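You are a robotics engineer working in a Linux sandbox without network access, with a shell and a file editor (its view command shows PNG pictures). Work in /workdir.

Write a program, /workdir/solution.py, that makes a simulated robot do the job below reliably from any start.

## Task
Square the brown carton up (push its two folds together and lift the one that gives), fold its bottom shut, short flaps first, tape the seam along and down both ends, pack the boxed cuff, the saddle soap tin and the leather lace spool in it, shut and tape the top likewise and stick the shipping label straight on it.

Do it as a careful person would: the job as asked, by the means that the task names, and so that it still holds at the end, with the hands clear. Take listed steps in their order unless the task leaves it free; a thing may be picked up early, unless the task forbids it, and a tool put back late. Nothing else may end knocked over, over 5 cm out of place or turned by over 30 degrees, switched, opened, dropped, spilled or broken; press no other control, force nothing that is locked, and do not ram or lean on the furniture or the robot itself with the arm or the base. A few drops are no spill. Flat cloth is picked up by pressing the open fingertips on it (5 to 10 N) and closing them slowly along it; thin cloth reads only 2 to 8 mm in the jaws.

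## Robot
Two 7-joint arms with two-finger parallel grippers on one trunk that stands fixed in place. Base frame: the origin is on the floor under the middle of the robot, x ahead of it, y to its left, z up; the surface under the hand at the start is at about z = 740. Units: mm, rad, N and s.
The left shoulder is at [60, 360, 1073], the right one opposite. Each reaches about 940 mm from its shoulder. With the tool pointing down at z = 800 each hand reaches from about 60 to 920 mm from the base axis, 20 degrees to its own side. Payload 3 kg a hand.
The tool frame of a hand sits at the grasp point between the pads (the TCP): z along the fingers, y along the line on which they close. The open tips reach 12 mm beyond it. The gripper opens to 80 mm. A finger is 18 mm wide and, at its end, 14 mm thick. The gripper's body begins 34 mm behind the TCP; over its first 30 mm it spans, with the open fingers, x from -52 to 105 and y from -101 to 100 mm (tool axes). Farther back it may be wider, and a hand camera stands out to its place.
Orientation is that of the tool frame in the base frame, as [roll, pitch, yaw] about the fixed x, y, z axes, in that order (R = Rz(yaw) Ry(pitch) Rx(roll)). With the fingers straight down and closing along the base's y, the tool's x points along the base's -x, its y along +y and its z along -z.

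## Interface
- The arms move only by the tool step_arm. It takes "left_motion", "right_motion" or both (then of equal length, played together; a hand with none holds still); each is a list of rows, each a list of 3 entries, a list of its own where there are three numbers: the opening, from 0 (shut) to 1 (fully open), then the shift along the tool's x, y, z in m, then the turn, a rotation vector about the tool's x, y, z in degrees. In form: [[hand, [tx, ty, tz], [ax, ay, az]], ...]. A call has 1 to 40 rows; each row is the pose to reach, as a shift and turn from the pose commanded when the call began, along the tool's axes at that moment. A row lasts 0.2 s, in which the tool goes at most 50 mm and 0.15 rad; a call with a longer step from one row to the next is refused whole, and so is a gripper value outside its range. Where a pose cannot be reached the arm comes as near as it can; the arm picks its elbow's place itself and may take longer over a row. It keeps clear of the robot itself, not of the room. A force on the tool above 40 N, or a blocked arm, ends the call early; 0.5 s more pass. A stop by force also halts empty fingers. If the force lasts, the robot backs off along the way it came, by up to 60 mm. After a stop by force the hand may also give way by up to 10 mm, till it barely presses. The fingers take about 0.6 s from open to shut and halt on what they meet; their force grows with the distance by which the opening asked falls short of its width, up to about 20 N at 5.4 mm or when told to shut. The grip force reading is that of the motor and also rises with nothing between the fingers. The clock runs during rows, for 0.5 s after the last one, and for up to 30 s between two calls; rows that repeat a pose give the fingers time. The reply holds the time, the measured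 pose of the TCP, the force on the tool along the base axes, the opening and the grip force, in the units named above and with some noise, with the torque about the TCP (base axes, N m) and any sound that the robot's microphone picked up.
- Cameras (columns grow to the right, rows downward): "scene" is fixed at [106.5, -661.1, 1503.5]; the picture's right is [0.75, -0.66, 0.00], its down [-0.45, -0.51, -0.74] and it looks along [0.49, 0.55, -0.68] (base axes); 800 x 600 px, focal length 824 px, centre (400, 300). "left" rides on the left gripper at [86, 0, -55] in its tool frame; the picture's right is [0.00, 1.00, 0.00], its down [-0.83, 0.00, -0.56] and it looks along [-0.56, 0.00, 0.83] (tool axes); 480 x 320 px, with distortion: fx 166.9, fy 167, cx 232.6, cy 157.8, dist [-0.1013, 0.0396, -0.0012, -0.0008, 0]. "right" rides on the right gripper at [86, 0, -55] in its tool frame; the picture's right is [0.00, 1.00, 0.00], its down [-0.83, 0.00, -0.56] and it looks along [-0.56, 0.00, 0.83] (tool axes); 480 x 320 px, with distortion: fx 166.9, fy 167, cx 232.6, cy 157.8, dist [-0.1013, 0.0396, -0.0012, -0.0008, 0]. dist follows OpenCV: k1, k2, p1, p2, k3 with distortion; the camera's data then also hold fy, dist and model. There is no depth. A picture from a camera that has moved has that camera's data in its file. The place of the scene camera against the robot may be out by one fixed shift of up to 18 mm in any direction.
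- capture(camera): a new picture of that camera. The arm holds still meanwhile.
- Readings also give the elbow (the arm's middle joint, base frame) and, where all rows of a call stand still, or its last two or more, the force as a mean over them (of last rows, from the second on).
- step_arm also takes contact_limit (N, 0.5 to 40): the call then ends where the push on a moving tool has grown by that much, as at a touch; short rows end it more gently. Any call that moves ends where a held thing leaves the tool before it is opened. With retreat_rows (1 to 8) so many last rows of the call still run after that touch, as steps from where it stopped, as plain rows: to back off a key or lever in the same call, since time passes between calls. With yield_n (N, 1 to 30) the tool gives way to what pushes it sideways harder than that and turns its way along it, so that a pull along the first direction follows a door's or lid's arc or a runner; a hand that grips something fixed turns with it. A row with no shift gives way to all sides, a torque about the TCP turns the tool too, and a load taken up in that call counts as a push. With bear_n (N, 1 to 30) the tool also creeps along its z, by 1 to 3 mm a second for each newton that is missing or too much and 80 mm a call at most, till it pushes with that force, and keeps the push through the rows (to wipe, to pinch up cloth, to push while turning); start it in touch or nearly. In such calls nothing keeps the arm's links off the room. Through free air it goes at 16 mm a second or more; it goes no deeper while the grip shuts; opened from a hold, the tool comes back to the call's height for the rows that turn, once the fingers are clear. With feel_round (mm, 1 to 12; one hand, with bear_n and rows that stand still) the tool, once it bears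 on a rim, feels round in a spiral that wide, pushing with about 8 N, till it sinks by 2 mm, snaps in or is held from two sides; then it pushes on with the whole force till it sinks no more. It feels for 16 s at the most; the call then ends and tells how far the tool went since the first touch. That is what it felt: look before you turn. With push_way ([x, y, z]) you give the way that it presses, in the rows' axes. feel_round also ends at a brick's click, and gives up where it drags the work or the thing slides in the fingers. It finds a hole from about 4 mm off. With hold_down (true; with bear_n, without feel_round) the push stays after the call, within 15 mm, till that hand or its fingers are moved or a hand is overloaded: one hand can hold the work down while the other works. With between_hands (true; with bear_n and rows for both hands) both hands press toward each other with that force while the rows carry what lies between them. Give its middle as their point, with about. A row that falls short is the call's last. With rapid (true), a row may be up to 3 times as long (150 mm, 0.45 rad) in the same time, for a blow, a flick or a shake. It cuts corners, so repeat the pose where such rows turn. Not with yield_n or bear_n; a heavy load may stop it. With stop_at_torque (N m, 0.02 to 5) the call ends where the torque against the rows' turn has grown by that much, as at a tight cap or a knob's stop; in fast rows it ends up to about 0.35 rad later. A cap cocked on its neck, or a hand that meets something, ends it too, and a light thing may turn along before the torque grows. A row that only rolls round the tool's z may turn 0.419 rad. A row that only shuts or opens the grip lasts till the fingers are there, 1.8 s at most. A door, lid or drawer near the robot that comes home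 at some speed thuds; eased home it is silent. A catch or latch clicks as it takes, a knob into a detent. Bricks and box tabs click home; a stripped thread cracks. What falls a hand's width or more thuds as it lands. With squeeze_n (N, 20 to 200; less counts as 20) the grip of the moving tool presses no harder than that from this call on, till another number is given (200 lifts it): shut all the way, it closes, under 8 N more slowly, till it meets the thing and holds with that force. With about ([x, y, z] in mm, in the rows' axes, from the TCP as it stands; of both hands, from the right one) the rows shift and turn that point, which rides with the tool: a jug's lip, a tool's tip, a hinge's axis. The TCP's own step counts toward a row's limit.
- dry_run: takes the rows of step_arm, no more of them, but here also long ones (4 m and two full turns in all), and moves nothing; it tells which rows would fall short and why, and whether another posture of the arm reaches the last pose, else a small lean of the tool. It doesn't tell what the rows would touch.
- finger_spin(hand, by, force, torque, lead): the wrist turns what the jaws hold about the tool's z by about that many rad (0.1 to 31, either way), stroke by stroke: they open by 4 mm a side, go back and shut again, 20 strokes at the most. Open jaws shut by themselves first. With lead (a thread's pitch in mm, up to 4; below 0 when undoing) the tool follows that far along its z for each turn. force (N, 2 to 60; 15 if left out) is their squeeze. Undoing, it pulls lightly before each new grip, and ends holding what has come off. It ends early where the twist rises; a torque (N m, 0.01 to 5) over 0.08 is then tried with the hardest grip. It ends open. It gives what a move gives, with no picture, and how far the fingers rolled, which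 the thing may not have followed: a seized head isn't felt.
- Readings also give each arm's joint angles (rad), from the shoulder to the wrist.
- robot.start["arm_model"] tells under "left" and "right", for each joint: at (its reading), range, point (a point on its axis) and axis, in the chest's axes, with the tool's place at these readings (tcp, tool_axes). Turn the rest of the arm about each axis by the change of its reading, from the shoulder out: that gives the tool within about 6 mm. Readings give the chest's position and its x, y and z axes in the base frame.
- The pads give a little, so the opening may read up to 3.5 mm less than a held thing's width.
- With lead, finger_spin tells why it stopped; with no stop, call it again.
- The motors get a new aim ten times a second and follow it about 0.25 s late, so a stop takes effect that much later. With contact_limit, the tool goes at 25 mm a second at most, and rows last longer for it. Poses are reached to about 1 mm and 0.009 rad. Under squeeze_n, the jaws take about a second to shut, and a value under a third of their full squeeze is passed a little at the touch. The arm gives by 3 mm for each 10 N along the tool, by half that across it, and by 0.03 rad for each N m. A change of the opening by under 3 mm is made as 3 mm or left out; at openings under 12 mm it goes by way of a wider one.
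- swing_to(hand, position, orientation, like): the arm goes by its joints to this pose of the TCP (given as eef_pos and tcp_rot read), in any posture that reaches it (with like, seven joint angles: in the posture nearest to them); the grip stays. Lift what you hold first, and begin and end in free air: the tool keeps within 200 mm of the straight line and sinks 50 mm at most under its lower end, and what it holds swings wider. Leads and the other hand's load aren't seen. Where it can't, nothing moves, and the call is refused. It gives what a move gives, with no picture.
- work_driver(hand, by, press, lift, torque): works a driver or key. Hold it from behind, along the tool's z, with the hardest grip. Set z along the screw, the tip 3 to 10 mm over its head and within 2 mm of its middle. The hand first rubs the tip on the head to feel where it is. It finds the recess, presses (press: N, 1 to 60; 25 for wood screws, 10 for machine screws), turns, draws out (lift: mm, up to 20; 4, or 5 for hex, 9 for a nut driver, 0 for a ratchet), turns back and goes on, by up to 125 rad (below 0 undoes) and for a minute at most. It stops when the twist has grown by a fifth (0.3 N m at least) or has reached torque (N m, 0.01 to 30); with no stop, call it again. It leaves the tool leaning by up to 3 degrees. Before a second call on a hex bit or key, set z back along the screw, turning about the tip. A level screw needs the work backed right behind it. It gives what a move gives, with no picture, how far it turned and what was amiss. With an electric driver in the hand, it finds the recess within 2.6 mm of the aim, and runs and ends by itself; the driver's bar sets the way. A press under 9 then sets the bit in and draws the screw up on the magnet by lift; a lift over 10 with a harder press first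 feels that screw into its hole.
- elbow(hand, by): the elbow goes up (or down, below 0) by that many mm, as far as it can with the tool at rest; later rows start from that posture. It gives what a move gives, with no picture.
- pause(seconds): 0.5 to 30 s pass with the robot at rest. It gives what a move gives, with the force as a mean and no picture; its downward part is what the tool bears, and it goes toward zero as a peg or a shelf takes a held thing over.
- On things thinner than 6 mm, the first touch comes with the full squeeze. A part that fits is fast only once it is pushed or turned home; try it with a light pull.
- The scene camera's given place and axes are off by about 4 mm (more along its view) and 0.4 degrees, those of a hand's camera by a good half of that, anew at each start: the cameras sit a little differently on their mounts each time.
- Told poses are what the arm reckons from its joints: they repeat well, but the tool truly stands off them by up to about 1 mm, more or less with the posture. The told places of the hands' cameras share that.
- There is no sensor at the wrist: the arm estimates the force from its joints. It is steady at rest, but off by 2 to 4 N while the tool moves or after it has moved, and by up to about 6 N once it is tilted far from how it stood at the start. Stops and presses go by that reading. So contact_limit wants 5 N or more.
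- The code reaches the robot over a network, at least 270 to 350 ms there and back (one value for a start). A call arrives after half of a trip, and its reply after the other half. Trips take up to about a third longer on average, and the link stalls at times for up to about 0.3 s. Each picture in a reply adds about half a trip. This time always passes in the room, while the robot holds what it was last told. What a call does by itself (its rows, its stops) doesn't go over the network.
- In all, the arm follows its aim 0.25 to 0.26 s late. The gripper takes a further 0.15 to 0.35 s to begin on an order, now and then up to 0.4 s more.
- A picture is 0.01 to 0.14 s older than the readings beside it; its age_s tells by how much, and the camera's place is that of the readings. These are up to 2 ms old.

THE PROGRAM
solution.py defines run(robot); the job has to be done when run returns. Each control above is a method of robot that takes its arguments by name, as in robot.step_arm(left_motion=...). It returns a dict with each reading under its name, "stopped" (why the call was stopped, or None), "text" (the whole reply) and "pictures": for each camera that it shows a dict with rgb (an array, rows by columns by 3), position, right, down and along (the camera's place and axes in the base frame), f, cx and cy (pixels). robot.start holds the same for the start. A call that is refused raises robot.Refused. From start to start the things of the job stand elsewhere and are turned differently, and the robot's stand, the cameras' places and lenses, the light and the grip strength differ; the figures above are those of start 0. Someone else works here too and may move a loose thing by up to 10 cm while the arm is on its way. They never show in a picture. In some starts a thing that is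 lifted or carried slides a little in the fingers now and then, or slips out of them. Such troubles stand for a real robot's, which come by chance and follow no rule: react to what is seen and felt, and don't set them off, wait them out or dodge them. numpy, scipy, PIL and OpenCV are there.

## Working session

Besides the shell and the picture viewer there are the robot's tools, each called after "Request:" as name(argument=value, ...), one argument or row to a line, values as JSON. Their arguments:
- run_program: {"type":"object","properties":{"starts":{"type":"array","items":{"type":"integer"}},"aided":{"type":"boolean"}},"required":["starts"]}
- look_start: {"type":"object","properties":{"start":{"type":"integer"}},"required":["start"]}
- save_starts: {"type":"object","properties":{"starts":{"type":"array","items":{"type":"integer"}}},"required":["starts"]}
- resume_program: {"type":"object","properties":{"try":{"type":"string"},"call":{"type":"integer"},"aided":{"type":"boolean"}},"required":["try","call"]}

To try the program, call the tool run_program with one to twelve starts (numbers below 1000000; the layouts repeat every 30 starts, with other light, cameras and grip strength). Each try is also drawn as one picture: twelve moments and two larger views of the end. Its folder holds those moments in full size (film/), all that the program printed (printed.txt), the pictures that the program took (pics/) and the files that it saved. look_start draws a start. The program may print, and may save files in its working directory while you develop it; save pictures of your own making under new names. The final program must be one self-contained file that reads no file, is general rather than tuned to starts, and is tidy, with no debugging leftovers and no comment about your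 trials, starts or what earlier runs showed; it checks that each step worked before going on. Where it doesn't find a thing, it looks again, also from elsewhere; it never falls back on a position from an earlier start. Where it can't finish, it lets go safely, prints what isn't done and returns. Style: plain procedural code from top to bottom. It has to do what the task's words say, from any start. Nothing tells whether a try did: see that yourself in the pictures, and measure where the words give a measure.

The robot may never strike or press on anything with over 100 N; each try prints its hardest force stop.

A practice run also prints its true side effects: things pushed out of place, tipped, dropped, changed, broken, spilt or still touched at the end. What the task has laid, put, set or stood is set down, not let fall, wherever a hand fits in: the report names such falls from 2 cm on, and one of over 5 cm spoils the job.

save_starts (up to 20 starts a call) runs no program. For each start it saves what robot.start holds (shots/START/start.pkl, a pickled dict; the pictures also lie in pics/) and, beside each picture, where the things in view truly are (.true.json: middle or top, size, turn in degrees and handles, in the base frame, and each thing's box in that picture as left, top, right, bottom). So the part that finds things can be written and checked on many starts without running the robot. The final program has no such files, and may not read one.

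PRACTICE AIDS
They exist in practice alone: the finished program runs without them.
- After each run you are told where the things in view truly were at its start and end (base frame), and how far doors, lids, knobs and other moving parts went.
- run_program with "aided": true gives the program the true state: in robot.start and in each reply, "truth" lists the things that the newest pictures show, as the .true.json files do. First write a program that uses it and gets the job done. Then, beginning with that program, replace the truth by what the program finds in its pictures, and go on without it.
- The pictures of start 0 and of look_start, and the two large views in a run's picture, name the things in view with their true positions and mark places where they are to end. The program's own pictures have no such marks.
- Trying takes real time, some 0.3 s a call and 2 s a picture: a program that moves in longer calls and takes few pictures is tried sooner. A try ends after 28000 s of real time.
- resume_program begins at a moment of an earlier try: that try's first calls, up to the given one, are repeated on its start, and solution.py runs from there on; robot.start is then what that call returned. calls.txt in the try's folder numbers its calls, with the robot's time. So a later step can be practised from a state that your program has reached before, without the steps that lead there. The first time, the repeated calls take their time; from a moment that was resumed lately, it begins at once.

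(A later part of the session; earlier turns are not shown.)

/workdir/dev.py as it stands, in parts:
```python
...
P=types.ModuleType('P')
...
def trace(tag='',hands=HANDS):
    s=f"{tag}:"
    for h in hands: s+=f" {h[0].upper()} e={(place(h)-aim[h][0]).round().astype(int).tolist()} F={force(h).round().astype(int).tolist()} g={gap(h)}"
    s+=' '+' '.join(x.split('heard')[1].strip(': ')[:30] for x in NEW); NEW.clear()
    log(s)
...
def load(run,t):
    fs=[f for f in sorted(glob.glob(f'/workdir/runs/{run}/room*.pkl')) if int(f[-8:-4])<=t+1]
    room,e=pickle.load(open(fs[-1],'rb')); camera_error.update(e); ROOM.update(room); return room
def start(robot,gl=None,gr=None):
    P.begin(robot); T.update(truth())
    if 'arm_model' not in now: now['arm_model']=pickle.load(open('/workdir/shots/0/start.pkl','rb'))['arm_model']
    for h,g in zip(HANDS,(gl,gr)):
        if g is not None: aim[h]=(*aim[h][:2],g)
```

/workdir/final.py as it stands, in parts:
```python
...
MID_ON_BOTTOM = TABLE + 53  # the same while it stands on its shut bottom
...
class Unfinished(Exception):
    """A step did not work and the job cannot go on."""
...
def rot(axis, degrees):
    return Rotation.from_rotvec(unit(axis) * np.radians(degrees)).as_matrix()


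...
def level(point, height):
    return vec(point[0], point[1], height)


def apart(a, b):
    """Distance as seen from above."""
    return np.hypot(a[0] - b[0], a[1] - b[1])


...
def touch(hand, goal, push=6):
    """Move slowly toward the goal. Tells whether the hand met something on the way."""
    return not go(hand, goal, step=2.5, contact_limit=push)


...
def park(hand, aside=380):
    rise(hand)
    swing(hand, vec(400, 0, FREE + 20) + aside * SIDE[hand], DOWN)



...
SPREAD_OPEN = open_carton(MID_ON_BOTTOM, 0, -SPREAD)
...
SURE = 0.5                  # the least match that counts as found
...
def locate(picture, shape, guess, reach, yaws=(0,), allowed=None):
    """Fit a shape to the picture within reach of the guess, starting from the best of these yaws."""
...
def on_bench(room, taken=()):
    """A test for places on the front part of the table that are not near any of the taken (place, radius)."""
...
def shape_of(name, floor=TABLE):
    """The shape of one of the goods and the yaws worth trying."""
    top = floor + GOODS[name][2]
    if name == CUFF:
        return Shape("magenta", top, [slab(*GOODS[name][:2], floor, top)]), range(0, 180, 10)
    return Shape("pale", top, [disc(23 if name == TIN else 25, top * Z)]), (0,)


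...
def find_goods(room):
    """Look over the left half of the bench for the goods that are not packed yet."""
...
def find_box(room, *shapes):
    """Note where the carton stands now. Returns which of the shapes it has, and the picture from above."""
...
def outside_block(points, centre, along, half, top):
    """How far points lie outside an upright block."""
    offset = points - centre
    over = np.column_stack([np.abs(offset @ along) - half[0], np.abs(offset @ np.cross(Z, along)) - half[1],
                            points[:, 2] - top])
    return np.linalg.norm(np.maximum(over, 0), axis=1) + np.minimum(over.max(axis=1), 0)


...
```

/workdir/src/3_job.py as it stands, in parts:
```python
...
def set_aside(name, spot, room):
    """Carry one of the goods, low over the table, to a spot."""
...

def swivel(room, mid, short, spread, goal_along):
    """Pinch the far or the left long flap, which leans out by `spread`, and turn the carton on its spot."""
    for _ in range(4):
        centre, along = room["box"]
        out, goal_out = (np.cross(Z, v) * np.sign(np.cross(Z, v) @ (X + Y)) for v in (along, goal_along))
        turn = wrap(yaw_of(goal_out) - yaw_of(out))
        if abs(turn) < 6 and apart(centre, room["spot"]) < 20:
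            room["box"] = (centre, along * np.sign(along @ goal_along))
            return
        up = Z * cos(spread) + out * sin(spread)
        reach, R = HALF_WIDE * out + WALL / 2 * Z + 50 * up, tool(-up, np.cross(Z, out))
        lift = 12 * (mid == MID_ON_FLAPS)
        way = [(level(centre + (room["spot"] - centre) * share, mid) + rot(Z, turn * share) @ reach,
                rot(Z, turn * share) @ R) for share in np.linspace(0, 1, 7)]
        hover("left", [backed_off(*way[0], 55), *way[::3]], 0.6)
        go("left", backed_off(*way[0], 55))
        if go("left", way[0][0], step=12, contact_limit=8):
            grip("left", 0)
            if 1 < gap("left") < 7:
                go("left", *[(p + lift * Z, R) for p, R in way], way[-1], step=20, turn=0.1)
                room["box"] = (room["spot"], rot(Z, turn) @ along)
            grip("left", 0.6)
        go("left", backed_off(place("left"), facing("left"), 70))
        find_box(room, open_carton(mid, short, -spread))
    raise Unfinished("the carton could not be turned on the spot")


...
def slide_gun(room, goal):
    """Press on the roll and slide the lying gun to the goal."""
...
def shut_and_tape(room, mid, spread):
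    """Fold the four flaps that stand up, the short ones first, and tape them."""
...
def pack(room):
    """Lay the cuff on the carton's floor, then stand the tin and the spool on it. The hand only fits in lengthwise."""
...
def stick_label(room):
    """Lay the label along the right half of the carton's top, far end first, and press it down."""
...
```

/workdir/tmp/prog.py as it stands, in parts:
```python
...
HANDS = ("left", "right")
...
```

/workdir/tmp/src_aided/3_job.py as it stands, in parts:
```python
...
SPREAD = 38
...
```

```bash
cd /workdir && sed -n 451,900p src/3_job.py
```

```text
    grip_point, nose = gun
    return level(grip_point, TABLE + 29), tool(-Z, -nose)


def on_the_roll(gun, height=0):
    """The right hand with both open fingertips on the lying gun's roll, in line with the handle, where it won't tip."""
    grip_point, nose = gun
    under = np.cross(nose, Z)
    R = tool(-Z * cos(27) - under * sin(27), -under)
    return level(grip_point + 75 * nose - 2 * under, TABLE + 54 + height) - R @ vec(-9, 0, 12), R


def slide_gun(room, goal):
    """Press on the roll and slide the lying gun to the goal."""
    for attempt in range(7):
        hover("right", [on_the_roll(room["gun"], 130), on_the_roll(room["gun"]), on_the_roll(goal)], 0.65, TABLE + 190)
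        go("right", on_the_roll(room["gun"], 130), rest=1)
        expected, gun = room["gun"], find_gun(room)
        room["gun"] = gun
        if apart(gun[0], goal[0]) < 8 and gun[1] @ goal[1] > cos(4 + 2 * attempt):
            return
        if apart(gun[0], expected[0]) > 30:
            if goal is not room["gun home"] and apart(expected[0], room["gun home"][0]) < 15:
                room["gun home"] = gun  # someone has laid it elsewhere
            continue
        go("right", on_the_roll(gun, 12), rest=2)
        unloaded = force("right")[2]
        go("right", on_the_roll(gun, -3), step=3, rest=2)
        log("roll force", round(force("right")[2] - unloaded, 1))
        if force("right")[2] > unloaded + 3:
            # The gun only turns with the hand while it slides, so a short way is made longer.
            detour = max(0, 25 - apart(gun[0], goal[0]) / 2) * (gun[1] @ goal[1] < cos(4))
            halfway = ((gun[0] + goal[0]) / 2 - detour * gun[1], unit(gun[1] + goal[1]))
            go("right", on_the_roll(halfway, -3), on_the_roll(goal, -3), step=8, turn=0.04, rest=1)
            room["gun"] = goal
        go("right", on_the_roll(room["gun"], 130))
    raise Unfinished("the tape gun could not be slid along the table")


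def handy_place(room):
    """The nearest place for the gun where the hand can take it upright, clear of the feeder and the carton."""
    (home, home_nose), (label, along) = room["gun home"], room["label"]
    outline = vec(-114, 11), vec(-114, -11), vec(-50, 11), vec(10, 22), vec(75, 25), vec(130, 30), vec(193, 43)
    fingers = [vec(u, w) for u in (-31, 31) for w in (52, 80, 104)] + [vec(-108, 15)]

    def spread(points, grip_point, nose):
        return level(grip_point, TABLE) + np.array(points) @ [nose, np.cross(nose, Z)]

    p, R, _ = tab_pose(*label_approach(room["label"]), 0, 38)
    hand = np.vstack([block((-31, 0, 31), range(-104, 105, 16), [-34]), block((-9, 9), (-33, -19, 19, 33), (-12, 12))])
    peeling = np.vstack([p - back * along - 4 * Z + hand @ R.T for back in (0, 10)])

    def cost(gun):
        way = np.vstack([spread(outline, home + (gun[0] - home) * share, unit(home_nose + (gun[1] - home_nose) * share))
                         for share in (0.25, 0.5, 0.75, 1)])
        margins = (outside_block(spread(fingers, *gun), label + 14 * along, along, (72, 59), LABEL_TOP).min() - 14,
                   outside_block(way, label + 26 * along, along, (64, 59), LABEL_TOP).min() - 12,
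                   outside_block(way, *room["box"], (HALF_LONG, HALF_WIDE), FREE).min() - 30,
                   outside_block(peeling, gun[0] - 50 * gun[1], gun[1], (64, 11), TABLE + 47).min() - 6,
                   outside_block(peeling, spread([(75, -28)], *gun)[0], gun[1], (53, 53), TABLE + 58).min() - 6,
                   outside_block(peeling, spread([(170, 25)], *gun)[0], gun[1], (23, 20), TABLE + 55).min() - 6,
                   apart(gun[0], BASE["right"]) - 370)
        return apart(gun[0], home) + abs(yaw_of(gun[1]) - yaw_of(home_nose)) - 30 * np.minimum(margins, 0).sum()

    return min(((home + vec(x, y, 0), rot(Z, turn) @ home_nose)
                for x in range(-40, 101, 10) for y in range(0, 221, 10) for turn in (0, -12, 12)), key=cost)


def holds_gun():
    return abs(gap("right") - 22) < 3


def take_gun(room, ready, then):
    """Pick the gun up and bring it to the ready pose, in a posture that suits the poses that follow."""
    handy = handy_place(room)
    log("handy", handy[0].round(), yaw_of(handy[1]), "from", room["gun home"][0].round())
    for _ in range(6):
        slide_gun(room, handy)
        p, R = gun_grasp(room["gun"])
        hover("right", [(p + 130 * Z, R), (p, R), (p + 270 * Z, DOWN)], 0.65, TABLE + 190)
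        go("right", p + 130 * Z, rest=1)
        room["gun"] = find_gun(room)
        p, R = gun_grasp(room["gun"])
        if apart(p, handy[0]) > 12:
            continue
        if go("right", (p + 55 * Z, R)) and go("right", p, step=12, contact_limit=10):
            grip("right", 0)
            if holds_gun():
                go("right", p + 30 * Z, step=10)
            if holds_gun():
                go("right", p + 150 * Z, (p + 300 * Z, DOWN), ready, step=25, turn=0.1)
            if holds_gun():
                swing("right", *ready, then)
            if holds_gun():
                return
            grip("right", 0.65)
        rise("right", TABLE + 160)
        room["gun"] = find_gun(room)
    raise Unfinished("the tape gun could not be picked up")


def put_gun_back(room):
    p, R = gun_grasp(room["gun"])
    go("right", (p + 300 * Z, DOWN), (p + 200 * Z, R), step=25, turn=0.1)
    swing("right", p + 200 * Z, R, [(p, R)])
    if holds_gun():
        go("right", p + 12 * Z, step=25)
    if holds_gun():
        touch("right", p - 3 * Z, 5)
    dropped = not holds_gun()
    grip("right", 0.65)
    go("right", p + 150 * Z)
    if dropped:
        room["gun"] = find_gun(room)


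def gun_pose(roller, run, pitch, droop):
    """The hand's pose with the gun's roller at a point. At pitch 90 its nose points down, at less it trails."""
    nose, under = -run * cos(pitch) - Z * sin(pitch), run * sin(pitch) - Z * cos(pitch)
    return roller - 180 * nose - 31 * under, tool(np.cross(nose, under), -nose) @ rot(Y, -droop)


def tape_seam(room, mid):
    """Hold the long flaps shut and run one strip up the far end, along the seam and down the near end.

    Returns the stretches on which tape was heard coming off the roll.
    """
    centre, along = room["box"]
    top, left, taped, droop = level(centre, mid + 53), np.cross(Z, along), set(), 0

    def roller(end, *points):
        """The roller so far past the far (1) or near (-1) end's edge and so high above it, at this pitch."""
        edge = top + end * (HALF_LONG + CARD / 2) * along
        return [gun_pose(edge - ahead * along + up * Z, -along, pitch, droop) for ahead, up, pitch in points]

    (p, R), = roller(1, (-20, 50, 100))
    aside = (p - 170 * Y, R)
    take_gun(room, aside, roller(1, (-20, -40, 100), (110, 8, 60)) + roller(-1, (4, -38, 42)))
    droop = gun_droop()
    log("droop", round(droop, 1))

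    press = top - 45 * along
    hover("left", [(press, tool(-Z, -along))], 0.8)
    go("left", press + 58 * Z)
    go("left", (press + 36 * Z, None, 0.7), (press + 21 * Z, None, 0.5), (press + 14 * Z, None, 0.4), step=6, rest=3)
    go("left", press + 6 * Z, step=3, rest=2)
    trace("held")

    def roll(stretch, poses):
        heard.clear()
        go("right", *poses, step=4, turn=0.04, rest=3)
        if "rip" in " ".join(heard):
            taped.add(stretch)
        trace(stretch, ["right"])
        return stretch in taped

    def roll_on_wall(stretch, end, depth, heights, pitch):
        """The gun gives in the jaws, so the roller is pushed in deeper till the tape is heard to take."""
        for depth in (depth, depth + 2.5, depth + 5):
            if roll(stretch, roller(end, *[(end * depth, up, pitch) for up in heights])):
                break
        return depth

    go("right", *roller(1, (-20, 50, 100), (-20, -40, 100)), step=20)
    depth = roll_on_wall("far end", 1, 0, [-40], 100)
    roll_on_wall("far edge", 1, depth + 1.5, [-40, -14], 100)
    roll("first half", roller(1, (-14, -6, 100), (-14, 8, 102), (-3, 14, 104), (10, 8, 108), (65, 8, 110)))
    if droop > 3:
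        # With the roller pressed on the seam, the hand can turn itself straight on the handle.
        droop = 0
        go("right", *roller(1, (65, 7, 110)), turn=0.03, rest=2)
        trace("straight", ["right"])
        droop = gun_droop()
        log("droop", round(droop, 1))

    # The first stretch of tape holds the flaps. The left hand makes way and then steadies the carton from the side.
    steady = top + 30 * along + 62 * left + 7 * Z, tool(-left - 1.2 * Z, left)
    go("left", press + 25 * Z, press + 40 * left + 50 * Z, press + 150 * left + 120 * Z)
    swing("left", steady[0] + 80 * left + 110 * Z, steady[1], [steady])
    roll("second half", roller(1, (85, 8, 85), (110, 8, 60), (160, 8, 45)))
    go("left", (steady[0] + 30 * Z, None, 0.8))
    go("left", steady[0], step=6, rest=2)
    roll("last stretch", roller(-1, (-5, 8, 40), (10, 9, 38), (21, 3, 36), (21, -12, 34), (14, -20, 34)))
    depth = roll_on_wall("near edge", -1, -1, [-22], 34)
    roll_on_wall("near end", -1, depth, [-22, -38], 34)
    roll("cut", roller(-1, (4, -38, 42), (4, -38, 53), (40, -38, 53)))
    go("left", steady[0] + 70 * Z + 30 * left, steady[0] + 150 * Z + 100 * left)
    park("left")
    go("right", *roller(-1, (40, 20, 55), (0, 50, 65), (-80, 50, 85)), aside, step=20)
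    put_gun_back(room)
    return taped


def flaps_stand(room, mid, wanted, otherwise):
    """Tells whether the (short, long) flaps stand nearer to the wanted angles than to the others."""
    shapes = [open_carton(mid, *angles) for angles in (wanted, otherwise)]
    return find_box(room, *shapes)[0] is shapes[0]


def shut_and_tape(room, mid, spread):
    """Fold the four flaps that stand up, the short ones first, and tape them."""
    swivel(room, mid, 0, spread, Y)
    for _ in range(3):
        fold_short_flaps(*room["box"], mid)
        if flaps_stand(room, mid, (92, -spread), (0, -spread)):
            break
    else:
        raise Unfinished("the short flaps would not stay in")
    swivel(room, mid, 92, spread, X)
    for _ in range(3):
        fold_long_flaps(*room["box"], mid, spread)
        if flaps_stand(room, mid, (92, 46), (92, -spread)):
            break
    else:
        raise Unfinished("the long flaps would not fold")
    taped = set()
    for _ in range(2):
        taped |= tape_seam(room, mid)
        log("sounds missing", STRETCHES - taped)
        if flaps_stand(room, mid, (90, 90), (92, 46)) and taped >= STRETCHES:
            return
    raise Unfinished("the tape would not go on")


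# ---------------------------------------------------------------- packing

PACKING_LEAN, OVER_FLAPS = 28, TABLE + 235


def set_down_inside(name, spot, R, room):
    """Carry one of the goods into the carton and stand it on a spot."""
    from_p, from_R, lean = pick_up(name, room, (PACKING_LEAN,))
    p = spot + (from_p[2] - TABLE) * Z
    beside = p + 260 * Y if from_p[1] > p[1] + 260 else from_p
    way = [(from_p + 42 * Z, from_R), (level(beside, from_p[2] + 42), from_R), (level(beside, OVER_FLAPS), from_R),
           (level((beside + p) / 2, OVER_FLAPS), halfway_round(R, lean)), (level(p, OVER_FLAPS), R)]
    if not go("left", *way[1:], step=25, turn=0.1) and holds(name):
        # The wrist has come to an end, so the arm takes another posture.
        rise("left", OVER_FLAPS)
        go("left", way[3], way[2], step=25, turn=0.1)
        hover("left", [way[4], (p, R)])
        go("left", way[4], step=25)
    if holds(name):
        go("left", p + 6 * Z, step=8, contact_limit=10)
        trace("in")
        if place("left")[2] < p[2] + 16:
            touch("left", p - 3 * Z)
            trace(f"down {place('left')[2] - p[2]:.1f}")
            grip("left", 0.95)
    go("left", level(place("left"), OVER_FLAPS), step=20)
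    if holds(name):
        go("left", *way[-2::-1], step=25, turn=0.1)
        if holds(name):
            put_down(from_p, from_R)


def push_to_middle(p, R, astray):
    """Close the jaws on a thing that stands astray in the carton and bring it to p, out of the short flaps' way."""
    start = p + 3 * unit(astray)
    hover("left", [(level(start, OVER_FLAPS), R), (start, R)], 0.95, OVER_FLAPS)
    if go("left", start, step=8, contact_limit=10):
        grip("left", 0)
        go("left", p, step=2, rest=2)
        grip("left", 0.95)
    trace("pushed")
    go("left", level(place("left"), OVER_FLAPS), step=20)


def pack(room):
    """Lay the cuff on the carton's floor, then stand the tin and the spool on it. The hand only fits in lengthwise."""
    floor, seen_inside = TABLE + CARD + 0.5, []

    def look_inside(name, height):
        before = room["box"]
        shape, yaws = shape_of(name, height)
        sighting = locate(find_box(room, SPREAD_OPEN)[1], shape, before[0], 85, yaws, on_bench(room, seen_inside))
        if apart(room["box"][0], before[0]) < 10:  # a flap that the hand has brushed shifts the outline across
            room["box"] = (before[0] + before[1] * ((room["box"][0] - before[0]) @ before[1]), before[1])
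        log("inside", name, (sighting.centre - room["box"][0]).round(), round(sighting.match, 2))
        return sighting

    park("right")
    need(find_box(room, SPREAD_OPEN, UPRIGHT)[0] is SPREAD_OPEN, "the long flaps would not stay spread")
    for name, offset, side, height in ((CUFF, -12, -1, floor), (TIN, -39, -1, floor + 36), (SPOOL, 17, 1, floor + 36)):
        for _ in range(5):
            centre, along = room["box"]
            across = np.cross(Z, along)
            spot, R = level(centre + offset * across, height), goods_tool(yaw_of(-side * across), PACKING_LEAN)
            set_down_inside(name, spot, R, room)
            sighting = look_inside(name, height)
            if sighting.match > SURE:
                break
            find_goods(room)
        else:
            raise Unfinished(f"the {name} could not be packed")
        del room["goods"][name]
        if name != CUFF:
            for _ in range(2):
                astray = along * ((sighting.centre - room["box"][0]) @ along)
                if 5 < np.linalg.norm(astray) < 20:
                    grasp = level(sighting.centre - astray, height + GOODS[name][2] - DEPTHS[name][0] + 2)
                    push_to_middle(grasp, R, astray)
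                    sighting = look_inside(name, height)
            seen_inside.append((sighting.centre, 35))


# ---------------------------------------------------------------- the label

def tab_pose(fold, along, roll, bend=62, jaws=0, pitch=62):
    """The right hand with the edge of the label's end tab, bent up from the fold, in the middle of its rear pad."""
    slope, normal = along * cos(pitch) - Z * sin(pitch), along * sin(pitch) + Z * cos(pitch)
    edge = fold + TAB * (Z * sin(bend) - along * cos(bend))
    return edge + jaws / 2 * normal, tool(slope, np.cross(along, Z)) @ rot(Y, roll), jaws / 80


def label_approach(label):
    """The fold of the label on the feeder, its direction, and the roll of the hand that suits the arm there."""
    middle, along = label
    fold = level(middle - (LABEL_LONG / 2 - TAB - 1) * along, LABEL_TOP)

    def strain(roll):
        p, R, _ = tab_pose(fold, along, roll)
        cost, q = posture("right", [(p - 25 * Z, R), (p - 30 * along + 130 * Z, R)])
        return cost + max(0, 0.45 - abs(q[5])) + abs(roll) / 400

    return fold, along, min((-35, -25, -15, 0, 15, 25, 35), key=strain)


def peel_label(room):
    """Lift the overhanging end of the label with one finger, pinch it and peel the label off the feeder."""
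    for _ in range(5):
        expected = room["label"][0]
        room["label"] = find_label(room, expected, 190, 110)
        if apart(room["label"][0], expected) > 20:
            continue
        fold, along, roll = label_approach(room["label"])
        lifting = [tab_pose(fold + bend / 13 * Z, along, roll, bend, 38) for bend in (0, 13, 26, 39)]
        p, R, opening = lifting[0]
        under, before = p - 4 * Z, p - 4 * Z - 10 * along
        hover("right", [(before, R), lifting[-1]], opening, TABLE + 230)
        go("right", before + 30 * Z, step=20)
        if go("right", before, step=8) and go("right", under, *lifting, step=2.5, rest=2):
            grip("right", 0)
            trace(f"label pinched roll {roll} gap {gap('right')} q={vec(*now['right_joint angles']).round(2)}")
            if 0.05 < gap("right") < 2:
                p = place("right")
                go("right", p + 8 * Z, p - 8 * along + 28 * Z, p - 25 * along + 70 * Z, p - 30 * along + 130 * Z, step=5)
                trace(f"peeled gap {gap('right')}")
                if gap("right") > 0.05:
                    return roll
            grip("right", opening)
        go("right", place("right") - 30 * along, step=5)
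    raise Unfinished("the label could not be peeled off")


def stick_label(room):
    """Lay the label along the right half of the carton's top, far end first, and press it down."""
    centre, along = room["box"]
    park("left", centre[1] + 330)
    roll = peel_label(room)
    middle = level(centre - 34 * np.cross(Z, along), MID_ON_BOTTOM + 52)
    fold = middle - (LABEL_LONG / 2 - TAB) * along

    def laying(angle, lift=0):
        swung = (LABEL_LONG - TAB) * (Z * sin(angle) + along * (1 - cos(angle)))
        return tab_pose(fold + swung + lift * Z, along, roll)

    hover("right", [laying(68, 60), laying(68), laying(0)], height=FREE - 40)
    go("right", laying(68, 20), step=15, rest=3)
    go("right", *[laying(angle, -2) for angle in range(63, -1, -9)], step=5, rest=4)
    trace("laid")
    # The front finger comes down on the label and holds it while the rear one pulls off the glue.
    p, R, _ = tab_pose(fold, along, roll, 24 + abs(roll) / 7, 56, 96)
    go("right", tab_pose(fold, along, roll, 60, 16, 68), tab_pose(fold, along, roll, 52, 30, 78),
       tab_pose(fold, along, roll, 40, 50, 88), (p, R, 0.7), step=2.5, turn=0.04, rest=3)
    trace("held")
    go("right", (p - 12 * along + 1.2 * Z, R, 1), step=4, rest=4)
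    trace("free")
    go("right", place("right") + 110 * Z, step=15)
    hover("right", [(middle + 60 * Z, tool(-Z, -along))], 0.4, TABLE + 190)
    for offset in (43, 14, -14, -43):
        go("right", middle + offset * along + 20 * Z)
        go("right", middle + offset * along + 8 * Z, step=4, rest=3)
        trace("press")
        go("right", middle + offset * along + 20 * Z)
    rise("right")
    top = MID_ON_BOTTOM + 52
    sighting = locate(find_box(room, SHUT)[1], Shape("white", top, [slab(LABEL_LONG, LABEL_WIDE, top, top)]),
                      middle, 40, about(along, 20))
    log("label on box", (sighting.centre - middle)[:2].round(), round(yaw_of(sighting.along) - yaw_of(room["box"][1]), 1), round(sighting.match, 2))
    need(sighting.match > SURE, "the label is not on the carton")


# ---------------------------------------------------------------- the job

def let_go(room):
    """Set down whatever a hand still holds and lift both hands clear."""
    for hand in HANDS:
        stay(hand)
        if aim[hand][2] == 0 and gap(hand) > 10:
            if hand == "left":
                touch(hand, level(place(hand), TABLE + 15))
            else:
                rise(hand, FREE + 80)
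                put_gun_back(room)
        grip(hand, 1)
        rise(hand)


def run(the_robot):
    begin(the_robot)
    to_do = ["square the carton up", "shut and tape its bottom", "pack it", "shut and tape its top", "label it"]
    room = {"box": None, "goods": dict.fromkeys(GOODS)}
    try:
        survey(room)
        room["spot"] = before_leaflet(room, max(room["middle"] + 70, 70, room["label"][0][1] + 420), 200)
        clear_the_bench(room)
        square_up(room)
        stand_bottom_up(room)
        to_do.pop(0)

        shut_and_tape(room, MID_ON_FLAPS, 0)
        slide_gun(room, room["gun home"])
        to_do.pop(0)

        turn_upright(room)
        spread_long_flaps(*room["box"])
        pack(room)
        to_do.pop(0)

        shut_and_tape(room, MID_ON_BOTTOM, SPREAD)
        to_do.pop(0)

        stick_label(room)
        to_do[0] = "put the tape gun back"
        slide_gun(room, room["gun home"])
        for hand in HANDS:
            park(hand)
        print("The carton is packed, taped and labelled.")
    except (Unfinished, robot.Refused) as trouble:
        print(f"Stopped because {trouble}. Not done: {'; '.join(to_do)}.")
        with contextlib.suppress(Unfinished, robot.Refused):
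            let_go(room)
```

```bash
cd /workdir && cat dev.py && cat drv.py && cat summ.py && cat build.py && cat mont.py
```

```text
import sys,pickle,json,numpy as np,glob,types
P=types.ModuleType('P')
src=''.join(open(f).read() for f in sorted(glob.glob('/workdir/src/*.py')))
open('prog.py','w').write(src)
exec(compile(src,'prog.py','exec'),P.__dict__)
globals().update({k:v for k,v in P.__dict__.items() if not k.startswith('__') and k!='run'})
T={}; TT={}; ROOM={}
def log(*a,**k): print(f"[{now.get('t',0):.0f}]",*a,file=open("log.txt","a"))
P.log=log
def truth(): return {t['name']:t for t in now.get('truth') or []}
def parts():
    return ' '.join(''.join(w[0] for w in n.split()[2:])+f"={t['now']:.0f}" for n,t in sorted(truth().items()) if 'now' in t)
def trace(tag='',hands=HANDS):
    s=f"{tag}:"
    for h in hands: s+=f" {h[0].upper()} e={(place(h)-aim[h][0]).round().astype(int).tolist()} F={force(h).round().astype(int).tolist()} g={gap(h)}"
    s+=' '+' '.join(x.split('heard')[1].strip(': ')[:30] for x in NEW); NEW.clear()
    log(s)
NEW=[]; P.trace=trace
def where(n=3):
    f=sys._getframe(1); st=[]
    while f and len(st)<n:
        if f.f_code.co_filename=='prog.py' and f.f_code.co_name not in('move','go','together','<genexpr>','views','snap','look','find','hover','swing'): st.append(f'{f.f_code.co_name}:{f.f_lineno}')
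        f=f.f_back
    return st
_take=P.take_in; LAST=[None]; VERB=[]
def take_in(r):
    _take(r); NEW.extend(l for l in r['text'].splitlines() if 'heard' in l)
    if r.get('pictures'): T.update(truth())
    bad=[l for l in r['text'].split('\n') if 'out of reach' in l]
    if (r['stopped'] and 'as much as was asked' not in r['stopped']) or bad:
        m=f"!! {where(2)} {str(r['stopped'])[:90]} {[b[-90:] for b in bad]}"; log(m); print(f"[{r['t']:.0f}]",m)
    if VERB: log('  q',where(1),*[f"{h[0]} {np.round(now[h+'_joint angles'],1)} el{np.round(now[h+'_elbow']).astype(int)}" for h in VERB])
    for h in HANDS:
        q=now[h+'_joint angles']; e=now[h+'_elbow']; wall=730-SIDE[h][1]*(e[1]-ROOM.get('middle',0))
        if (q[3]>2.84 or wall<150) and LAST[0]!=(h,where(1)): LAST[0]=(h,where(1)); log('cramped',h,where(2),np.round(q,1),f'wall {wall:.0f}')
    return r
P.take_in=take_in
NP=[0]
def keep(pic,c,name):
    name=f'v{NP[0]:02d}_{name}'.replace(' ','_'); NP[0]+=1
    cv2.imwrite(name+'.png',np.asarray(pic['rgb'])[:,:,::-1])
    d={k:(np.asarray(v).tolist()) for k,v in pic.items() if k not in('rgb','colours')}; d['truth']=now.get('truth'); d['tcp']=[place(c).tolist(),facing(c).tolist()] if c!='scene' else None
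    json.dump(d,open(name+'.json','w')); return pic
def cap(c,name): return keep(take_in(P.robot.capture(camera=c))['pictures'][c],c,name)
P.cap=cap
_snap=P.snap
P.snap=lambda h: keep(_snap(h),h,where(1)[0].split(':')[0] if where(1) else 'x')
def true_pose(kind,along):
    t=truth()
    if kind in GOODS and kind in t: return vec(*t[kind]['centre']),t[kind]['yaw'] if kind==CUFF else None
    if kind=='flat' and 'brown carton inside' in t:
        t=t['brown carton inside']; u=heading(t['yaw']); return level(t['top'],TABLE)+75*u+44.5*np.cross(Z,u),t['yaw']
    if kind=='gun' and 'red tape gun' in t and 'handles' in t['red tape gun']: t=t['red tape gun']; return level(t['handles'][0],TABLE)+54*heading(t['yaw']),t['yaw']
    if kind=='label' and 'shipping label' in t: t=t['shipping label']; return vec(*t['centre']),t['yaw']+90
    if kind=='box':
        W={k:vec(*t[f'brown carton {k} wall']['centre']) for k in('left','right','back') if f'brown carton {k} wall' in t}
        if 'brown carton' in t: W['front']=vec(*t['brown carton']['centre'])
        for a,b in(('left','right'),('front','back')):
            if a in W and b in W:
                d=W[a]-W[b]; return (W[a]+W[b])/2,(yaw_of(d*np.sign(d@along)) if a=='left' and abs(d[2])<50 else None)
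def report(kind,pose,extra=''):
    t=true_pose(kind,pose[1]); s=f"see {kind} {pose[0][:2].round()} {yaw_of(pose[1]):.1f}"
    if t: s+=f" err {(pose[0]-t[0])[:2].round(1)}"+(f" {wrap(yaw_of(pose[1])-t[1],180 if kind==CUFF else 360):.1f}" if t[1] is not None else '')+(' ##' if apart(pose[0],t[0])>7 else '')
    log(s,extra)
def wrapf(name,after):
    f=getattr(P,name)
    def g(*a,**k):
        r=f(*a,**k); after(r,*a); return r
    setattr(P,name,g); globals()[name]=g
wrapf('find_flat',lambda r,room:report('flat',r)); wrapf('find_gun',lambda r,room:report('gun',r)); wrapf('find_label',lambda r,*a:report('label',r))
wrapf('still_there',lambda r,n,room:report(n,room['goods'][n],'' if r else 'NOT THERE'))
wrapf('find_box',lambda r,room,*a:(report('box',room['box'],parts()),save(room)))
wrapf('find_leaflet',lambda r,room:(ROOM.update(room),log('table',round(room['front']),round(room['left']),'leaflet',r[0].round(),yaw_of(r[1]).round(),[T[k].get(j) for k in T if 'leaflet' in k for j in('centre','yaw')])))
def _dr(r):
    t=truth().get('red tape gun')
    if t and 'handles' in t:
        h,c=((vec(*x)-place('right'))@facing('right') for x in(t['handles'][0],t['centre'])); log('droop true',round(np.degrees(np.arctan2(c[2]-h[2],h[0]-c[0])),1),'x',h[0].round(1),'ff',now['right_finger_force'])
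wrapf('gun_droop',_dr)
wrapf('survey',lambda r,room:save(room))
def save(room): pickle.dump((room,dict(camera_error)),open(f"room{now['t']:04.0f}.pkl",'wb'))
def load(run,t):
    fs=[f for f in sorted(glob.glob(f'/workdir/runs/{run}/room*.pkl')) if int(f[-8:-4])<=t+1]
    room,e=pickle.load(open(fs[-1],'rb')); camera_error.update(e); ROOM.update(room); return room
def start(robot,gl=None,gr=None):
    P.begin(robot); T.update(truth())
    if 'arm_model' not in now: now['arm_model']=pickle.load(open('/workdir/shots/0/start.pkl','rb'))['arm_model']
    for h,g in zip(HANDS,(gl,gr)):
        if g is not None: aim[h]=(*aim[h][:2],g)
import sys; sys.path.insert(0,'/workdir')
import dev; from dev import *
def run(robot): P.run(robot)
import sys,glob,re,os
for d in sorted(glob.glob(f'/workdir/runs/{sys.argv[1]}_start*'),key=lambda d:int(d.split('start')[-1])):
    if not os.path.exists(d+'/log.txt'): continue
    L=open(d+'/log.txt').read().split('\n'); n=int(d.split('start')[-1])
    out=[]
    for l in L:
        if re.search(r'sounds|label on box|label pinched|NOT THERE|##|lost at|thud|crack|tear',l): out.append(re.sub(r' q=.*g=\S+|: L e=.*g=\S+| [a-z]{2,3}=-?\d+','',l)[:70])
    walls=[int(l.split('wall')[-1]) for l in L if 'cramped' in l]
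    rf=[float(l.split()[-1]) for l in L if 'roll force' in l]
    cnt=lambda k:sum(k in l for l in L)
    print(n,f'(L{n%30})',L[0][L[0].find('table'):][:36],f"wall{min(walls) if walls else '-'} roll{min(rf) if rf else '-'} box{cnt('see box')} gun{cnt('see gun')} flat{cnt('see flat')} cal{cnt('calibrate')}",'|',' ; '.join(out))
import glob,re
src=''.join(open(f).read() for f in sorted(glob.glob('/workdir/src/*.py')))
out=[l for l in src.split('\n') if not re.match(r'\s*(trace|log|cap)\(',l)]
open('/workdir/final.py','w').write('\n'.join(out))
compile('\n'.join(out),'final.py','exec')
print(len(out),'lines; longest',max(map(len,out)))
import sys,cv2,numpy as np,glob,os
if os.path.exists("/workdir/tmp/a.png"): os.remove("/workdir/tmp/a.png")
# mont.py cols scale files...
cols=int(sys.argv[1]); sc=float(sys.argv[2]); fs=sys.argv[3:]
ims=[]
for f in fs:
    crop=None
    if ':' in f: f,c=f.split(':'); crop=[int(x) for x in c.split(',')]
    im=cv2.imread(f)
    if crop: im=im[crop[1]:crop[3],crop[0]:crop[2]]
    if ims: s=min(W/im.shape[1],H/im.shape[0])
    else: s=sc; W=int(im.shape[1]*s); H=int(im.shape[0]*s)
    im=cv2.resize(im,(min(W,int(im.shape[1]*s)),min(H,int(im.shape[0]*s))),interpolation=cv2.INTER_CUBIC if s>1 else cv2.INTER_AREA)
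    t=np.zeros((H,W,3),np.uint8); t[:im.shape[0],:im.shape[1]]=im
    cv2.putText(t,f.split('/')[-1][:-4],(4,14),0,.5,(0,255,0),1); ims.append(t)
while len(ims)%cols: ims.append(np.zeros_like(ims[0]))
cv2.imwrite('/workdir/tmp/a.png',np.vstack([np.hstack(ims[i:i+cols]) for i in range(0,len(ims),cols)]))
```

```bash
cd /workdir && grep -v cramped runs/103_start222/log.txt | awk -F'[][]' '$2>1000' | cut -c1-200 | head -60; ls runs/103_start222 | tail -50 | tr '\n' ' '; grep -n "" runs/103_start222/calls.txt | sed -n '440,500p' | cut -c1-120
```

```text
[1033] top [0.91 0.61]
[1033] box 0 [0.9 0.6]
[1033] see box [460. 160.] -1.3 err [1.  0.6] -0.2 bbf=90 btf=-38 bw=92 ftf=-38 ltf=0 lw=88 rtf=0 rw=88
[1039] see boxed cuff [543. 649.] 0.5 err [0.7 1.6] -0.5 
[1054] !! ['set_down_inside:1405', 'pack:1457'] stopped in row 22 (left hand): the held thing left the tool; the commanded pose is now the []
[1063] box 0 [0.91]
[1063] see box [460. 158.] -1.2 err [1.2 0.4] -0.1 btf=-38 bw=92 ftf=-38 lbf=90 ltf=0 lw=88 rtf=0 rw=88
[1063] inside boxed cuff [ -92. -100.    0.] 0.0
[1074] rim [423. 645. 740.] 0.06
[1080] rim [305. 648. 740.] 0.02
[1087] see boxed cuff [439. 288.] 64.9 err [ 1.5 -1.4] 0.9 
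[1108] in: L e=[0, 0, 0] F=[2, 0, -3] g=57.2 R e=[0, 0, 0] F=[2, 3, -2] g=64.0 snap thud
[1127] box 0 [0.63]
[1127] see box [455. 201.] 20.9 err [-1.9 28. ] 19.0 ## bbf=90 bw=92 fbf=90 ftf=-37 lbf=90 ltf=-1 lw=88 rw=88
[1127] inside boxed cuff [ -87. -141.    0.] 0.0
[1137] rim [422. 645. 740.] 0.06
[1144] rim [305. 647. 740.] 0.02
[1151] see boxed cuff [440. 289.] 61.9 err [0.4 2.2] 1.9 
[1171] in: L e=[0, 0, 0] F=[4, 1, -1] g=54.3 R e=[0, 0, 0] F=[2, 1, -1] g=64.0 
[1191] box 0 [0.68]
[1195] box 0 [0.69]
[1195] see box [459.  35.] 1.6 err [1.8 0.3] btf=-38 bw=92 ftf=9 ltf=-1 lw=88 rtf=0
[1195] inside boxed cuff [-20. 251.   0.] 0.82
[1201] see saddle soap tin [421. 646.] 0.0 err [0.7 1.3] 
[1228] in: L e=[0, 0, 0] F=[4, -1, -2] g=52.4 R e=[0, 0, 0] F=[2, 3, -3] g=64.0 
[1256] box 0 [0.72]
[1256] see box [460.  29.] 0.1 err [ 1.9 -1.5] -0.4 btf=-34 bw=92 ftf=9 lbf=90 ltf=-1 lw=88 rtf=0 rw=88
[1256] inside saddle soap tin [-13. -19.   0.] 0.12
[1267] rim [422. 647. 740.] 0.06
[1275] rim [305. 648. 740.] 0.02
[1278] see saddle soap tin [422. 646.] 0.0 err [0.6 0.3] 
[1304] in: L e=[0, 0, 0] F=[3, -1, -1] g=52.4 R e=[0, 0, 0] F=[4, 1, -3] g=64.0 
[1331] box 0 [0.71]
[1331] see box [461.  28.] 0.1 err [ 2.1 -2. ] -0.2 btf=-33 bw=92 ftf=9 lbf=90 ltf=-1 lw=88 rtf=0 rw=88
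[1331] inside saddle soap tin [-11. -20.   0.] 0.12
[1340] rim [422. 647. 740.] 0.07
[1347] rim [305. 648. 740.] 0.02
[1349] see saddle soap tin [421. 647.] 0.0 err [1.2 0.6] 
[1376] in: L e=[0, 0, 0] F=[4, -1, -2] g=52.7 R e=[0, 1, 0] F=[2, 2, -4] g=64.0 
[1402] box 0 [0.71]
[1402] see box [461.  29.] 0.1 err [ 2.1 -1.9] -0.1 btf=-33 bw=92 ftf=9 lbf=90 ltf=-1 lw=88 rtf=0 rw=88
[1402] inside saddle soap tin [  8. -19.   0.] 0.08
[1411] rim [422. 647. 740.] 0.06
[1418] rim [305. 647. 740.] 0.02
[1420] see saddle soap tin [421. 647.] 0.0 err [0.9 1.2] 
[1446] in: L e=[0, 0, 0] F=[3, 0, 0] g=52.4 R e=[0, 1, 0] F=[3, 3, -2] g=64.0 
[1473] box 0 [0.71]
[1473] see box [461.  28.] -0.1 err [ 2.4 -2.2] -0.3 btf=-33 bw=92 ftf=9 lbf=90 ltf=-2 lw=88 rtf=0 rw=88
[1473] inside saddle soap tin [  6. -17.   0.] 0.13
[1482] rim [422. 648. 740.] 0.06
[1488] rim [305. 647. 740.] 0.02
[1491] see saddle soap tin [421. 648.] 0.0 err [0.8 1.3] 
[1518] in: L e=[0, 0, 0] F=[4, 0, -1] g=52.4 R e=[0, 1, 0] F=[2, 1, -2] g=64.0 
[1544] box 0 [0.71]
[1544] see box [461.  28.] -0.2 err [ 2.1 -2.2] -0.2 btf=-33 bw=92 ftf=9 lbf=90 ltf=-2 lw=88 rtf=0 rw=88
[1544] inside saddle soap tin [-12. -19.   0.] 0.11
[1555] rim [422. 649. 740.] 0.06
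[1563] rim [305. 647. 740.] 0.02
v75_find_box.json v75_find_box.png v76_still_there.json v76_still_there.png v77_find_box.json v77_find_box.png v78_find_goods.json v78_find_goods.png v79_gold_rim.json v79_gold_rim.png v80_gold_rim.json v80_gold_rim.png v81_still_there.json v81_still_there.png v82_find_box.json v82_find_box.png v83_find_goods.json v83_find_goods.png v84_gold_rim.json v84_gold_rim.png v85_gold_rim.json v85_gold_rim.png v86_still_there.json v86_still_there.png v87_find_box.json v87_find_box.png v88_find_goods.json v88_find_goods.png v89_gold_rim.json v89_gold_rim.png v90_gold_rim.json v90_gold_rim.png v91_still_there.json v91_still_there.png v92_find_box.json v92_find_box.png v93_find_goods.json v93_find_goods.png v94_gold_rim.json v94_gold_rim.png v95_gold_rim.json v95_gold_rim.png v96_still_there.json v96_still_there.png v97_find_box.json v97_find_box.png v98_find_goods.json v98_find_goods.png v99_gold_rim.json v99_gold_rim.png 440:440 1001.0 s step_arm
441:441 1003.7 s step_arm
442:442 1012.6 s pause
443:443 1014.7 s step_arm
444:444 1016.5 s step_arm
445:445 1017.8 s step_arm
446:446 1020.5 s swing_to
447:447 1022.0 s step_arm
448:448 1026.0 s swing_to
449:449 1027.7 s step_arm
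450:450 1029.0 s step_arm
451:451 1029.3 s capture
452:452 1031.9 s swing_to
453:453 1033.2 s step_arm
454:454 1033.6 s capture
455:455 1036.9 s swing_to
456:456 1039.3 s step_arm
457:457 1039.7 s capture
458:458 1041.5 s step_arm
459:459 1044.5 s step_arm
460:460 1047.4 s step_arm
461:461 1049.1 s step_arm
462:462 1054.4 s step_arm
463:463 1055.5 s step_arm
464:464 1057.2 s step_arm
465:465 1059.3 s swing_to
466:466 1061.6 s step_arm
467:467 1062.9 s step_arm
468:468 1063.3 s capture
469:469 1065.8 s swing_to
470:470 1067.1 s step_arm
471:471 1067.5 s capture
472:472 1071.0 s swing_to
473:473 1073.8 s step_arm
474:474 1074.2 s capture
475:475 1076.7 s step_arm
476:476 1078.4 s swing_to
477:477 1080.5 s step_arm
478:478 1080.9 s capture
479:479 1082.5 s step_arm
480:480 1084.9 s swing_to
481:481 1086.6 s step_arm
482:482 1087.0 s capture
483:483 1088.6 s step_arm
484:484 1091.7 s step_arm
485:485 1094.3 s step_arm
486:486 1096.0 s step_arm
487:487 1099.8 s step_arm
488:488 1107.5 s step_arm
489:489 1110.0 s step_arm
490:490 1113.8 s step_arm
491:491 1114.9 s step_arm
492:492 1116.3 s step_arm
493:493 1118.8 s step_arm
494:494 1120.6 s step_arm
495:495 1123.0 s step_arm
496:496 1125.4 s swing_to
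497:497 1126.7 s step_arm
498:498 1127.0 s capture
499:499 1130.2 s swing_to
500:500 1132.3 s step_arm
```

```bash
cd /workdir && cp -r src tmp/src_105 && python - <<'EOF'
import re
f='src/3_job.py'; s=open(f).read()
def rep(a,b,n=1):
    global s
    assert s.count(a)==n,(a,s.count(a))
    s=s.replace(a,b)
rep('''def swivel(room, mid, short, spread, goal_along):
    """Pinch the far or the left long flap, which leans out by `spread`, and turn the carton on its spot."""
''','''def swivel(room, mid, short, spread, goal_along, aside=0):
    """Pinch the far or the left long flap, which leans out by `spread`, and turn the carton on or beside its spot."""
    spot = room["spot"] - aside * Y
''')
rep('''        if abs(turn) < 6 and apart(centre, room["spot"]) < 20:''','''        if abs(turn) < 6 and apart(centre, spot) < 20:''')
rep('''(level(centre + (room["spot"] - centre) * share, mid)''','''(level(centre + (spot - centre) * share, mid)''')
rep('''                room["box"] = (room["spot"], rot(Z, turn) @ along)''','''                room["box"] = (spot, rot(Z, turn) @ along)''')
rep('''            touch("left", p - 3 * Z)
            trace(f"down''','''            touch("left", p - 18 * Z)
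            trace(f"down''')
rep('''        before = room["box"]
        shape, yaws = shape_of(name, height)
        sighting = locate(find_box(room, SPREAD_OPEN)[1], shape, before[0], 85, yaws, on_bench(room, seen_inside))
        if apart(room["box"][0], before[0]) < 10:  # a flap that the hand has brushed shifts the outline across
            room["box"] = (before[0] + before[1] * ((room["box"][0] - before[0]) @ before[1]), before[1])
''','''        before, picture = room["box"], find_box(room, SPREAD_OPEN)[1]
        if apart(room["box"][0], before[0]) < 10:  # a flap that the hand has brushed shifts the outline across
            room["box"] = (before[0] + before[1] * ((room["box"][0] - before[0]) @ before[1]), before[1])
        shape, yaws = shape_of(name, height)
        sighting = locate(picture, shape, room["box"][0], 70, yaws, on_bench(room, seen_inside))
''')
rep('''        for _ in range(5):
            centre, along = room["box"]
            across = np.cross(Z, along)
''','''        stood = room["goods"][name][0]
        for _ in range(5):
            centre, along = room["box"]
            across = np.cross(Z, along)
''')
rep('''            if sighting.match > SURE:
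                break
            find_goods(room)
        else:
            raise Unfinished(f"the {name} could not be packed")''','''            if sighting.match > SURE:
                break
            find_goods(room)
            if apart(room["goods"][name][0], room["box"][0]) < 270:
                # It has fallen so close by that the carton has to make way for the hand.
                swivel(room, MID_ON_BOTTOM, 0, SPREAD, X, 150)
                set_aside(name, stood, room)
            swivel(room, MID_ON_BOTTOM, 0, SPREAD, X)
        else:
            raise Unfinished(f"the {name} could not be packed")''')
open(f,'w').write(s)
EOF
python build.py; cat tmp/off.py; ls shots | tr '\n' ' '; ls runs | tail -30 | tr '\n' ' '
```

```text
1594 lines; longest 127
import sys; sys.path.insert(0,'/workdir')
import os; os.chdir('/workdir/tmp')
import dev; from dev import *
now.update(pickle.load(open('/workdir/shots/0/start.pkl','rb')))
0 1 10 100 101 102 103 104 105 106 107 108 109 11 110 111 112 113 114 115 116 117 118 119 12 120 121 122 123 124 125 126 127 128 129 13 130 131 132 133 134 135 136 137 138 139 14 15 16 17 18 19 2 20 21 22 23 24 25 26 27 28 29 3 4 5 6 7 8 9 092_start215 093_start213 094_start213 095_start213 096_start213 097_start200 097_start209 097_start211 097_start212 097_start213 097_start215 098_start211 099_start213 100_start216 100_start217 101_start218 101_start219 101_start220 101_start221 101_start222 101_start223 102_start220 103_start220 103_start221 103_start222 103_start224 103_start225 103_start226 104_start222 105_start225 
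```

```bash
cd /workdir/tmp && cat > t1.py <<'EOF'
from off import *
seen={}
for d in sorted(glob.glob('/workdir/runs/*_start2??')):
    fs=sorted(glob.glob(d+'/room*.pkl'))
    if len(fs)<3: continue
    room,_=pickle.load(open(fs[2],'rb'))
    if 'spot' not in room or 'gun home' not in room: continue
    seen[int(d[-3:])%30]=room
for L,room in sorted(seen.items()):
    g,n=room['gun home']; outline=np.array([(-114,11),(-114,-11),(10,22),(75,25),(130,30),(193,43),(75,-81),(22,-28),(128,-28),(112,-65),(38,-65)])
    pts=level(g,TABLE)+outline@[n,np.cross(n,Z)]
    c=room['spot']-150*Y
    lab,al=room['label']
    f=level(lab+26*al,TABLE)+np.array([(a,b) for a in(-64,64) for b in(-59,59)])@[al,np.cross(Z,al)]
    print(L,room['spot'][:2].round(),'gun',round(outside_block(pts,c,X,(109,79),FREE).min()),'feeder',round(outside_block(f,c,X,(109,124),FREE).min()),end=' | ')
EOF
python t1.py
```

```text
0 [490.  70.] gun 77 feeder 181 | 1 [490. 111.] gun 55 feeder 108 | 2 [470.  70.] gun 70 feeder 105 | 3 [490. 164.] gun 94 feeder 112 | 4 [456.  70.] gun 79 feeder 115 | 5 [490. 114.] gun 92 feeder 101 | 8 [490.  70.] gun 139 feeder 84 | 9 [430.  71.] gun 8 feeder 84 | 10 [490.  70.] gun 203 feeder 143 | 11 [466.  70.] gun 70 feeder 105 | 12 [458. 160.] gun 96 feeder 109 | 13 [490.  70.] gun 164 feeder 161 | 14 [471.  89.] gun 84 feeder 58 | 15 [484.  91.] gun 160 feeder 81 | 16 [470.  70.] gun 70 feeder 104 | 20 [490. 176.] gun 182 feeder 87 | 21 [490. 112.] gun 123 feeder 98 | 22 [470.  70.] gun 69 feeder 104 | 23 [490. 192.] gun 97 feeder 78 | 24 [466.  70.] gun 71 feeder 105 | 25 [466.  70.] gun 118 feeder 153 | 26 [490.  70.] gun 70 feeder 105 | 27 [470.  70.] gun 118 feeder 152 | 28 [490.  70.] gun 119 feeder 154 | 29 [447.  70.] gun 26 feeder 139 | 
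```

```bash
cd /workdir && sed -i 's/SPREAD, X, 150)/SPREAD, X, 140)/' src/3_job.py && cat > solution.py <<'EOF'
import sys; sys.path.insert(0,'/workdir')
import dev; from dev import *
def run(robot):
    start(robot,0,0.8); room=load('103_start222',1034)
    f=P.set_down_inside; n=[0]
    def g(*a):
        n[0]+=1
        if n[0]>1: f(*a)
    P.set_down_inside=g
    P.pack(room)
    P.shut_and_tape(room, MID_ON_BOTTOM, SPREAD)
    P.stick_label(room)
    P.slide_gun(room, room["gun home"])
    for hand in HANDS: P.park(hand)
EOF
```

```text
(no output)
```

Request:
resume_program(
  try="103_start222",
  call=463,
  aided=true,
)

```text
start 222: the program ran to its end; ended at 1926 s after 367 calls; force stops 1, the hardest at 40 N; side effects: none; picture: runs/106_start222/film.png
truly, at the start (base frame, mm): brown carton middle [381.0, 202.0, 742.0], turned -97.0 degrees; boxed cuff middle [598.0, 256.0, 758.0], turned -72.0 degrees; brown carton inside top [337.0, 207.0, 818.0], turned -97.0 degrees; saddle soap tin middle [469.0, 357.0, 753.0], turned -92.0 degrees; leather lace spool middle [321.0, 435.0, 758.0], turned 46.0 degrees; shipping label middle [454.0, -284.0, 815.0], turned -88.0 degrees; carton leaflet middle [761.0, 79.0, 873.0], turned -89.0 degrees; brown carton left wall middle [385.0, 232.0, 748.0], turned to 2.0 degrees (shut 90.0, open 0.0); brown carton left bottom flap middle [300.0, 241.0, 748.0], turned to 0.0 degrees (shut 90.0, open 0.0); brown carton left top flap middle [469.0, 222.0, 748.0], turned to 0.0 degrees (shut 90.0, open 0.0); brown carton front bottom flap middle [293.0, 212.0, 742.0], turned to 0.0 degrees (shut 90.0, open 0.0); brown carton front top flap middle [469.0, 191.0, 742.0], turned to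 0.0 degrees (shut 90.0, open 0.0); brown carton back top flap middle [452.0, 43.0, 751.0], turned to 0.0 degrees (shut 90.0, open 0.0); brown carton back wall middle [364.0, 53.0, 751.0], turned to 178.0 degrees (shut 90.0, open 0.0); label feeder middle [480.0, -283.0, 777.0], turned -88.0 degrees; brown carton back bottom flap middle [276.0, 63.0, 751.0], turned to 0.0 degrees (shut 90.0, open 0.0)
truly, at the end (base frame, mm): brown carton middle [463.0, 82.0, 792.0], turned 179.0 degrees; shipping label middle [463.0, 126.0, 845.0], turned -90.0 degrees; brown carton back top flap middle [459.0, 197.0, 843.0], turned to 90.2 degrees (shut 90.0, open 0.0); brown carton right top flap middle [392.0, 161.0, 837.0], turned to 93.0 degrees (shut 90.0, open 0.0); brown carton back wall middle [459.0, 235.0, 792.0], turned to 92.3 degrees (shut 90.0, open 0.0); label feeder middle [480.0, -283.0, 777.0], turned -88.0 degrees; red tape gun middle [316.0, -322.0, 769.0], turned 92.0 degrees; brown carton left top flap middle [530.0, 157.0, 839.0], turned to 90.7 degrees (shut 90.0, open 0.0); brown carton front top flap middle [464.0, 120.0, 843.0], turned to 90.3 degrees (shut 90.0, open 0.0); brown carton right wall middle [354.0, 160.0, 792.0], turned to 87.7 degrees (shut 90.0, open 0.0); brown carton left wall middle [568.0, 158.0, 792.0], turned to 87.7 degrees (shut 90.0, open 0.0)
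truly, parts that move: brown carton left wall turns from 90 (shut) to 0 (open) degrees: 2 at the start, 2 to 87.7 on the way, 87.7 at the end; brown carton left bottom flap turns from 90 (shut) to 0 (open) degrees: 0 at the start, 0 to 93.2 on the way, 89.8 at the end; brown carton left top flap turns from 90 (shut) to 0 (open) degrees: 0 at the start, 0 to 149.6 on the way, 90.7 at the end; brown carton front bottom flap turns from 90 (shut) to 0 (open) degrees: 0 at the start, 0 to 90.4 on the way, 90 at the end; brown carton front top flap turns from 90 (shut) to 0 (open) degrees: 0 at the start, -66.4 to 90.4 on the way, 90.3 at the end; brown carton back top flap turns from 90 (shut) to 0 (open) degrees: 0 at the start, -67.2 to 90.4 on the way, 90.2 at the end; brown carton back wall turns from 90 (shut) to 0 (open) degrees: 178 at the start, 92.3 to 178 on the way, 92.3 at the end; brown carton back bottom flap turns from 90 (shut) to 0 (open) degrees: 0 at the start, 0 to 90.4 on the way, 90 at the end
[1199] !! ['set_down_inside:1408', 'pack:1461'] stopped in row 20 (left hand): the held thing left the tool; the commanded pose is now the []
```

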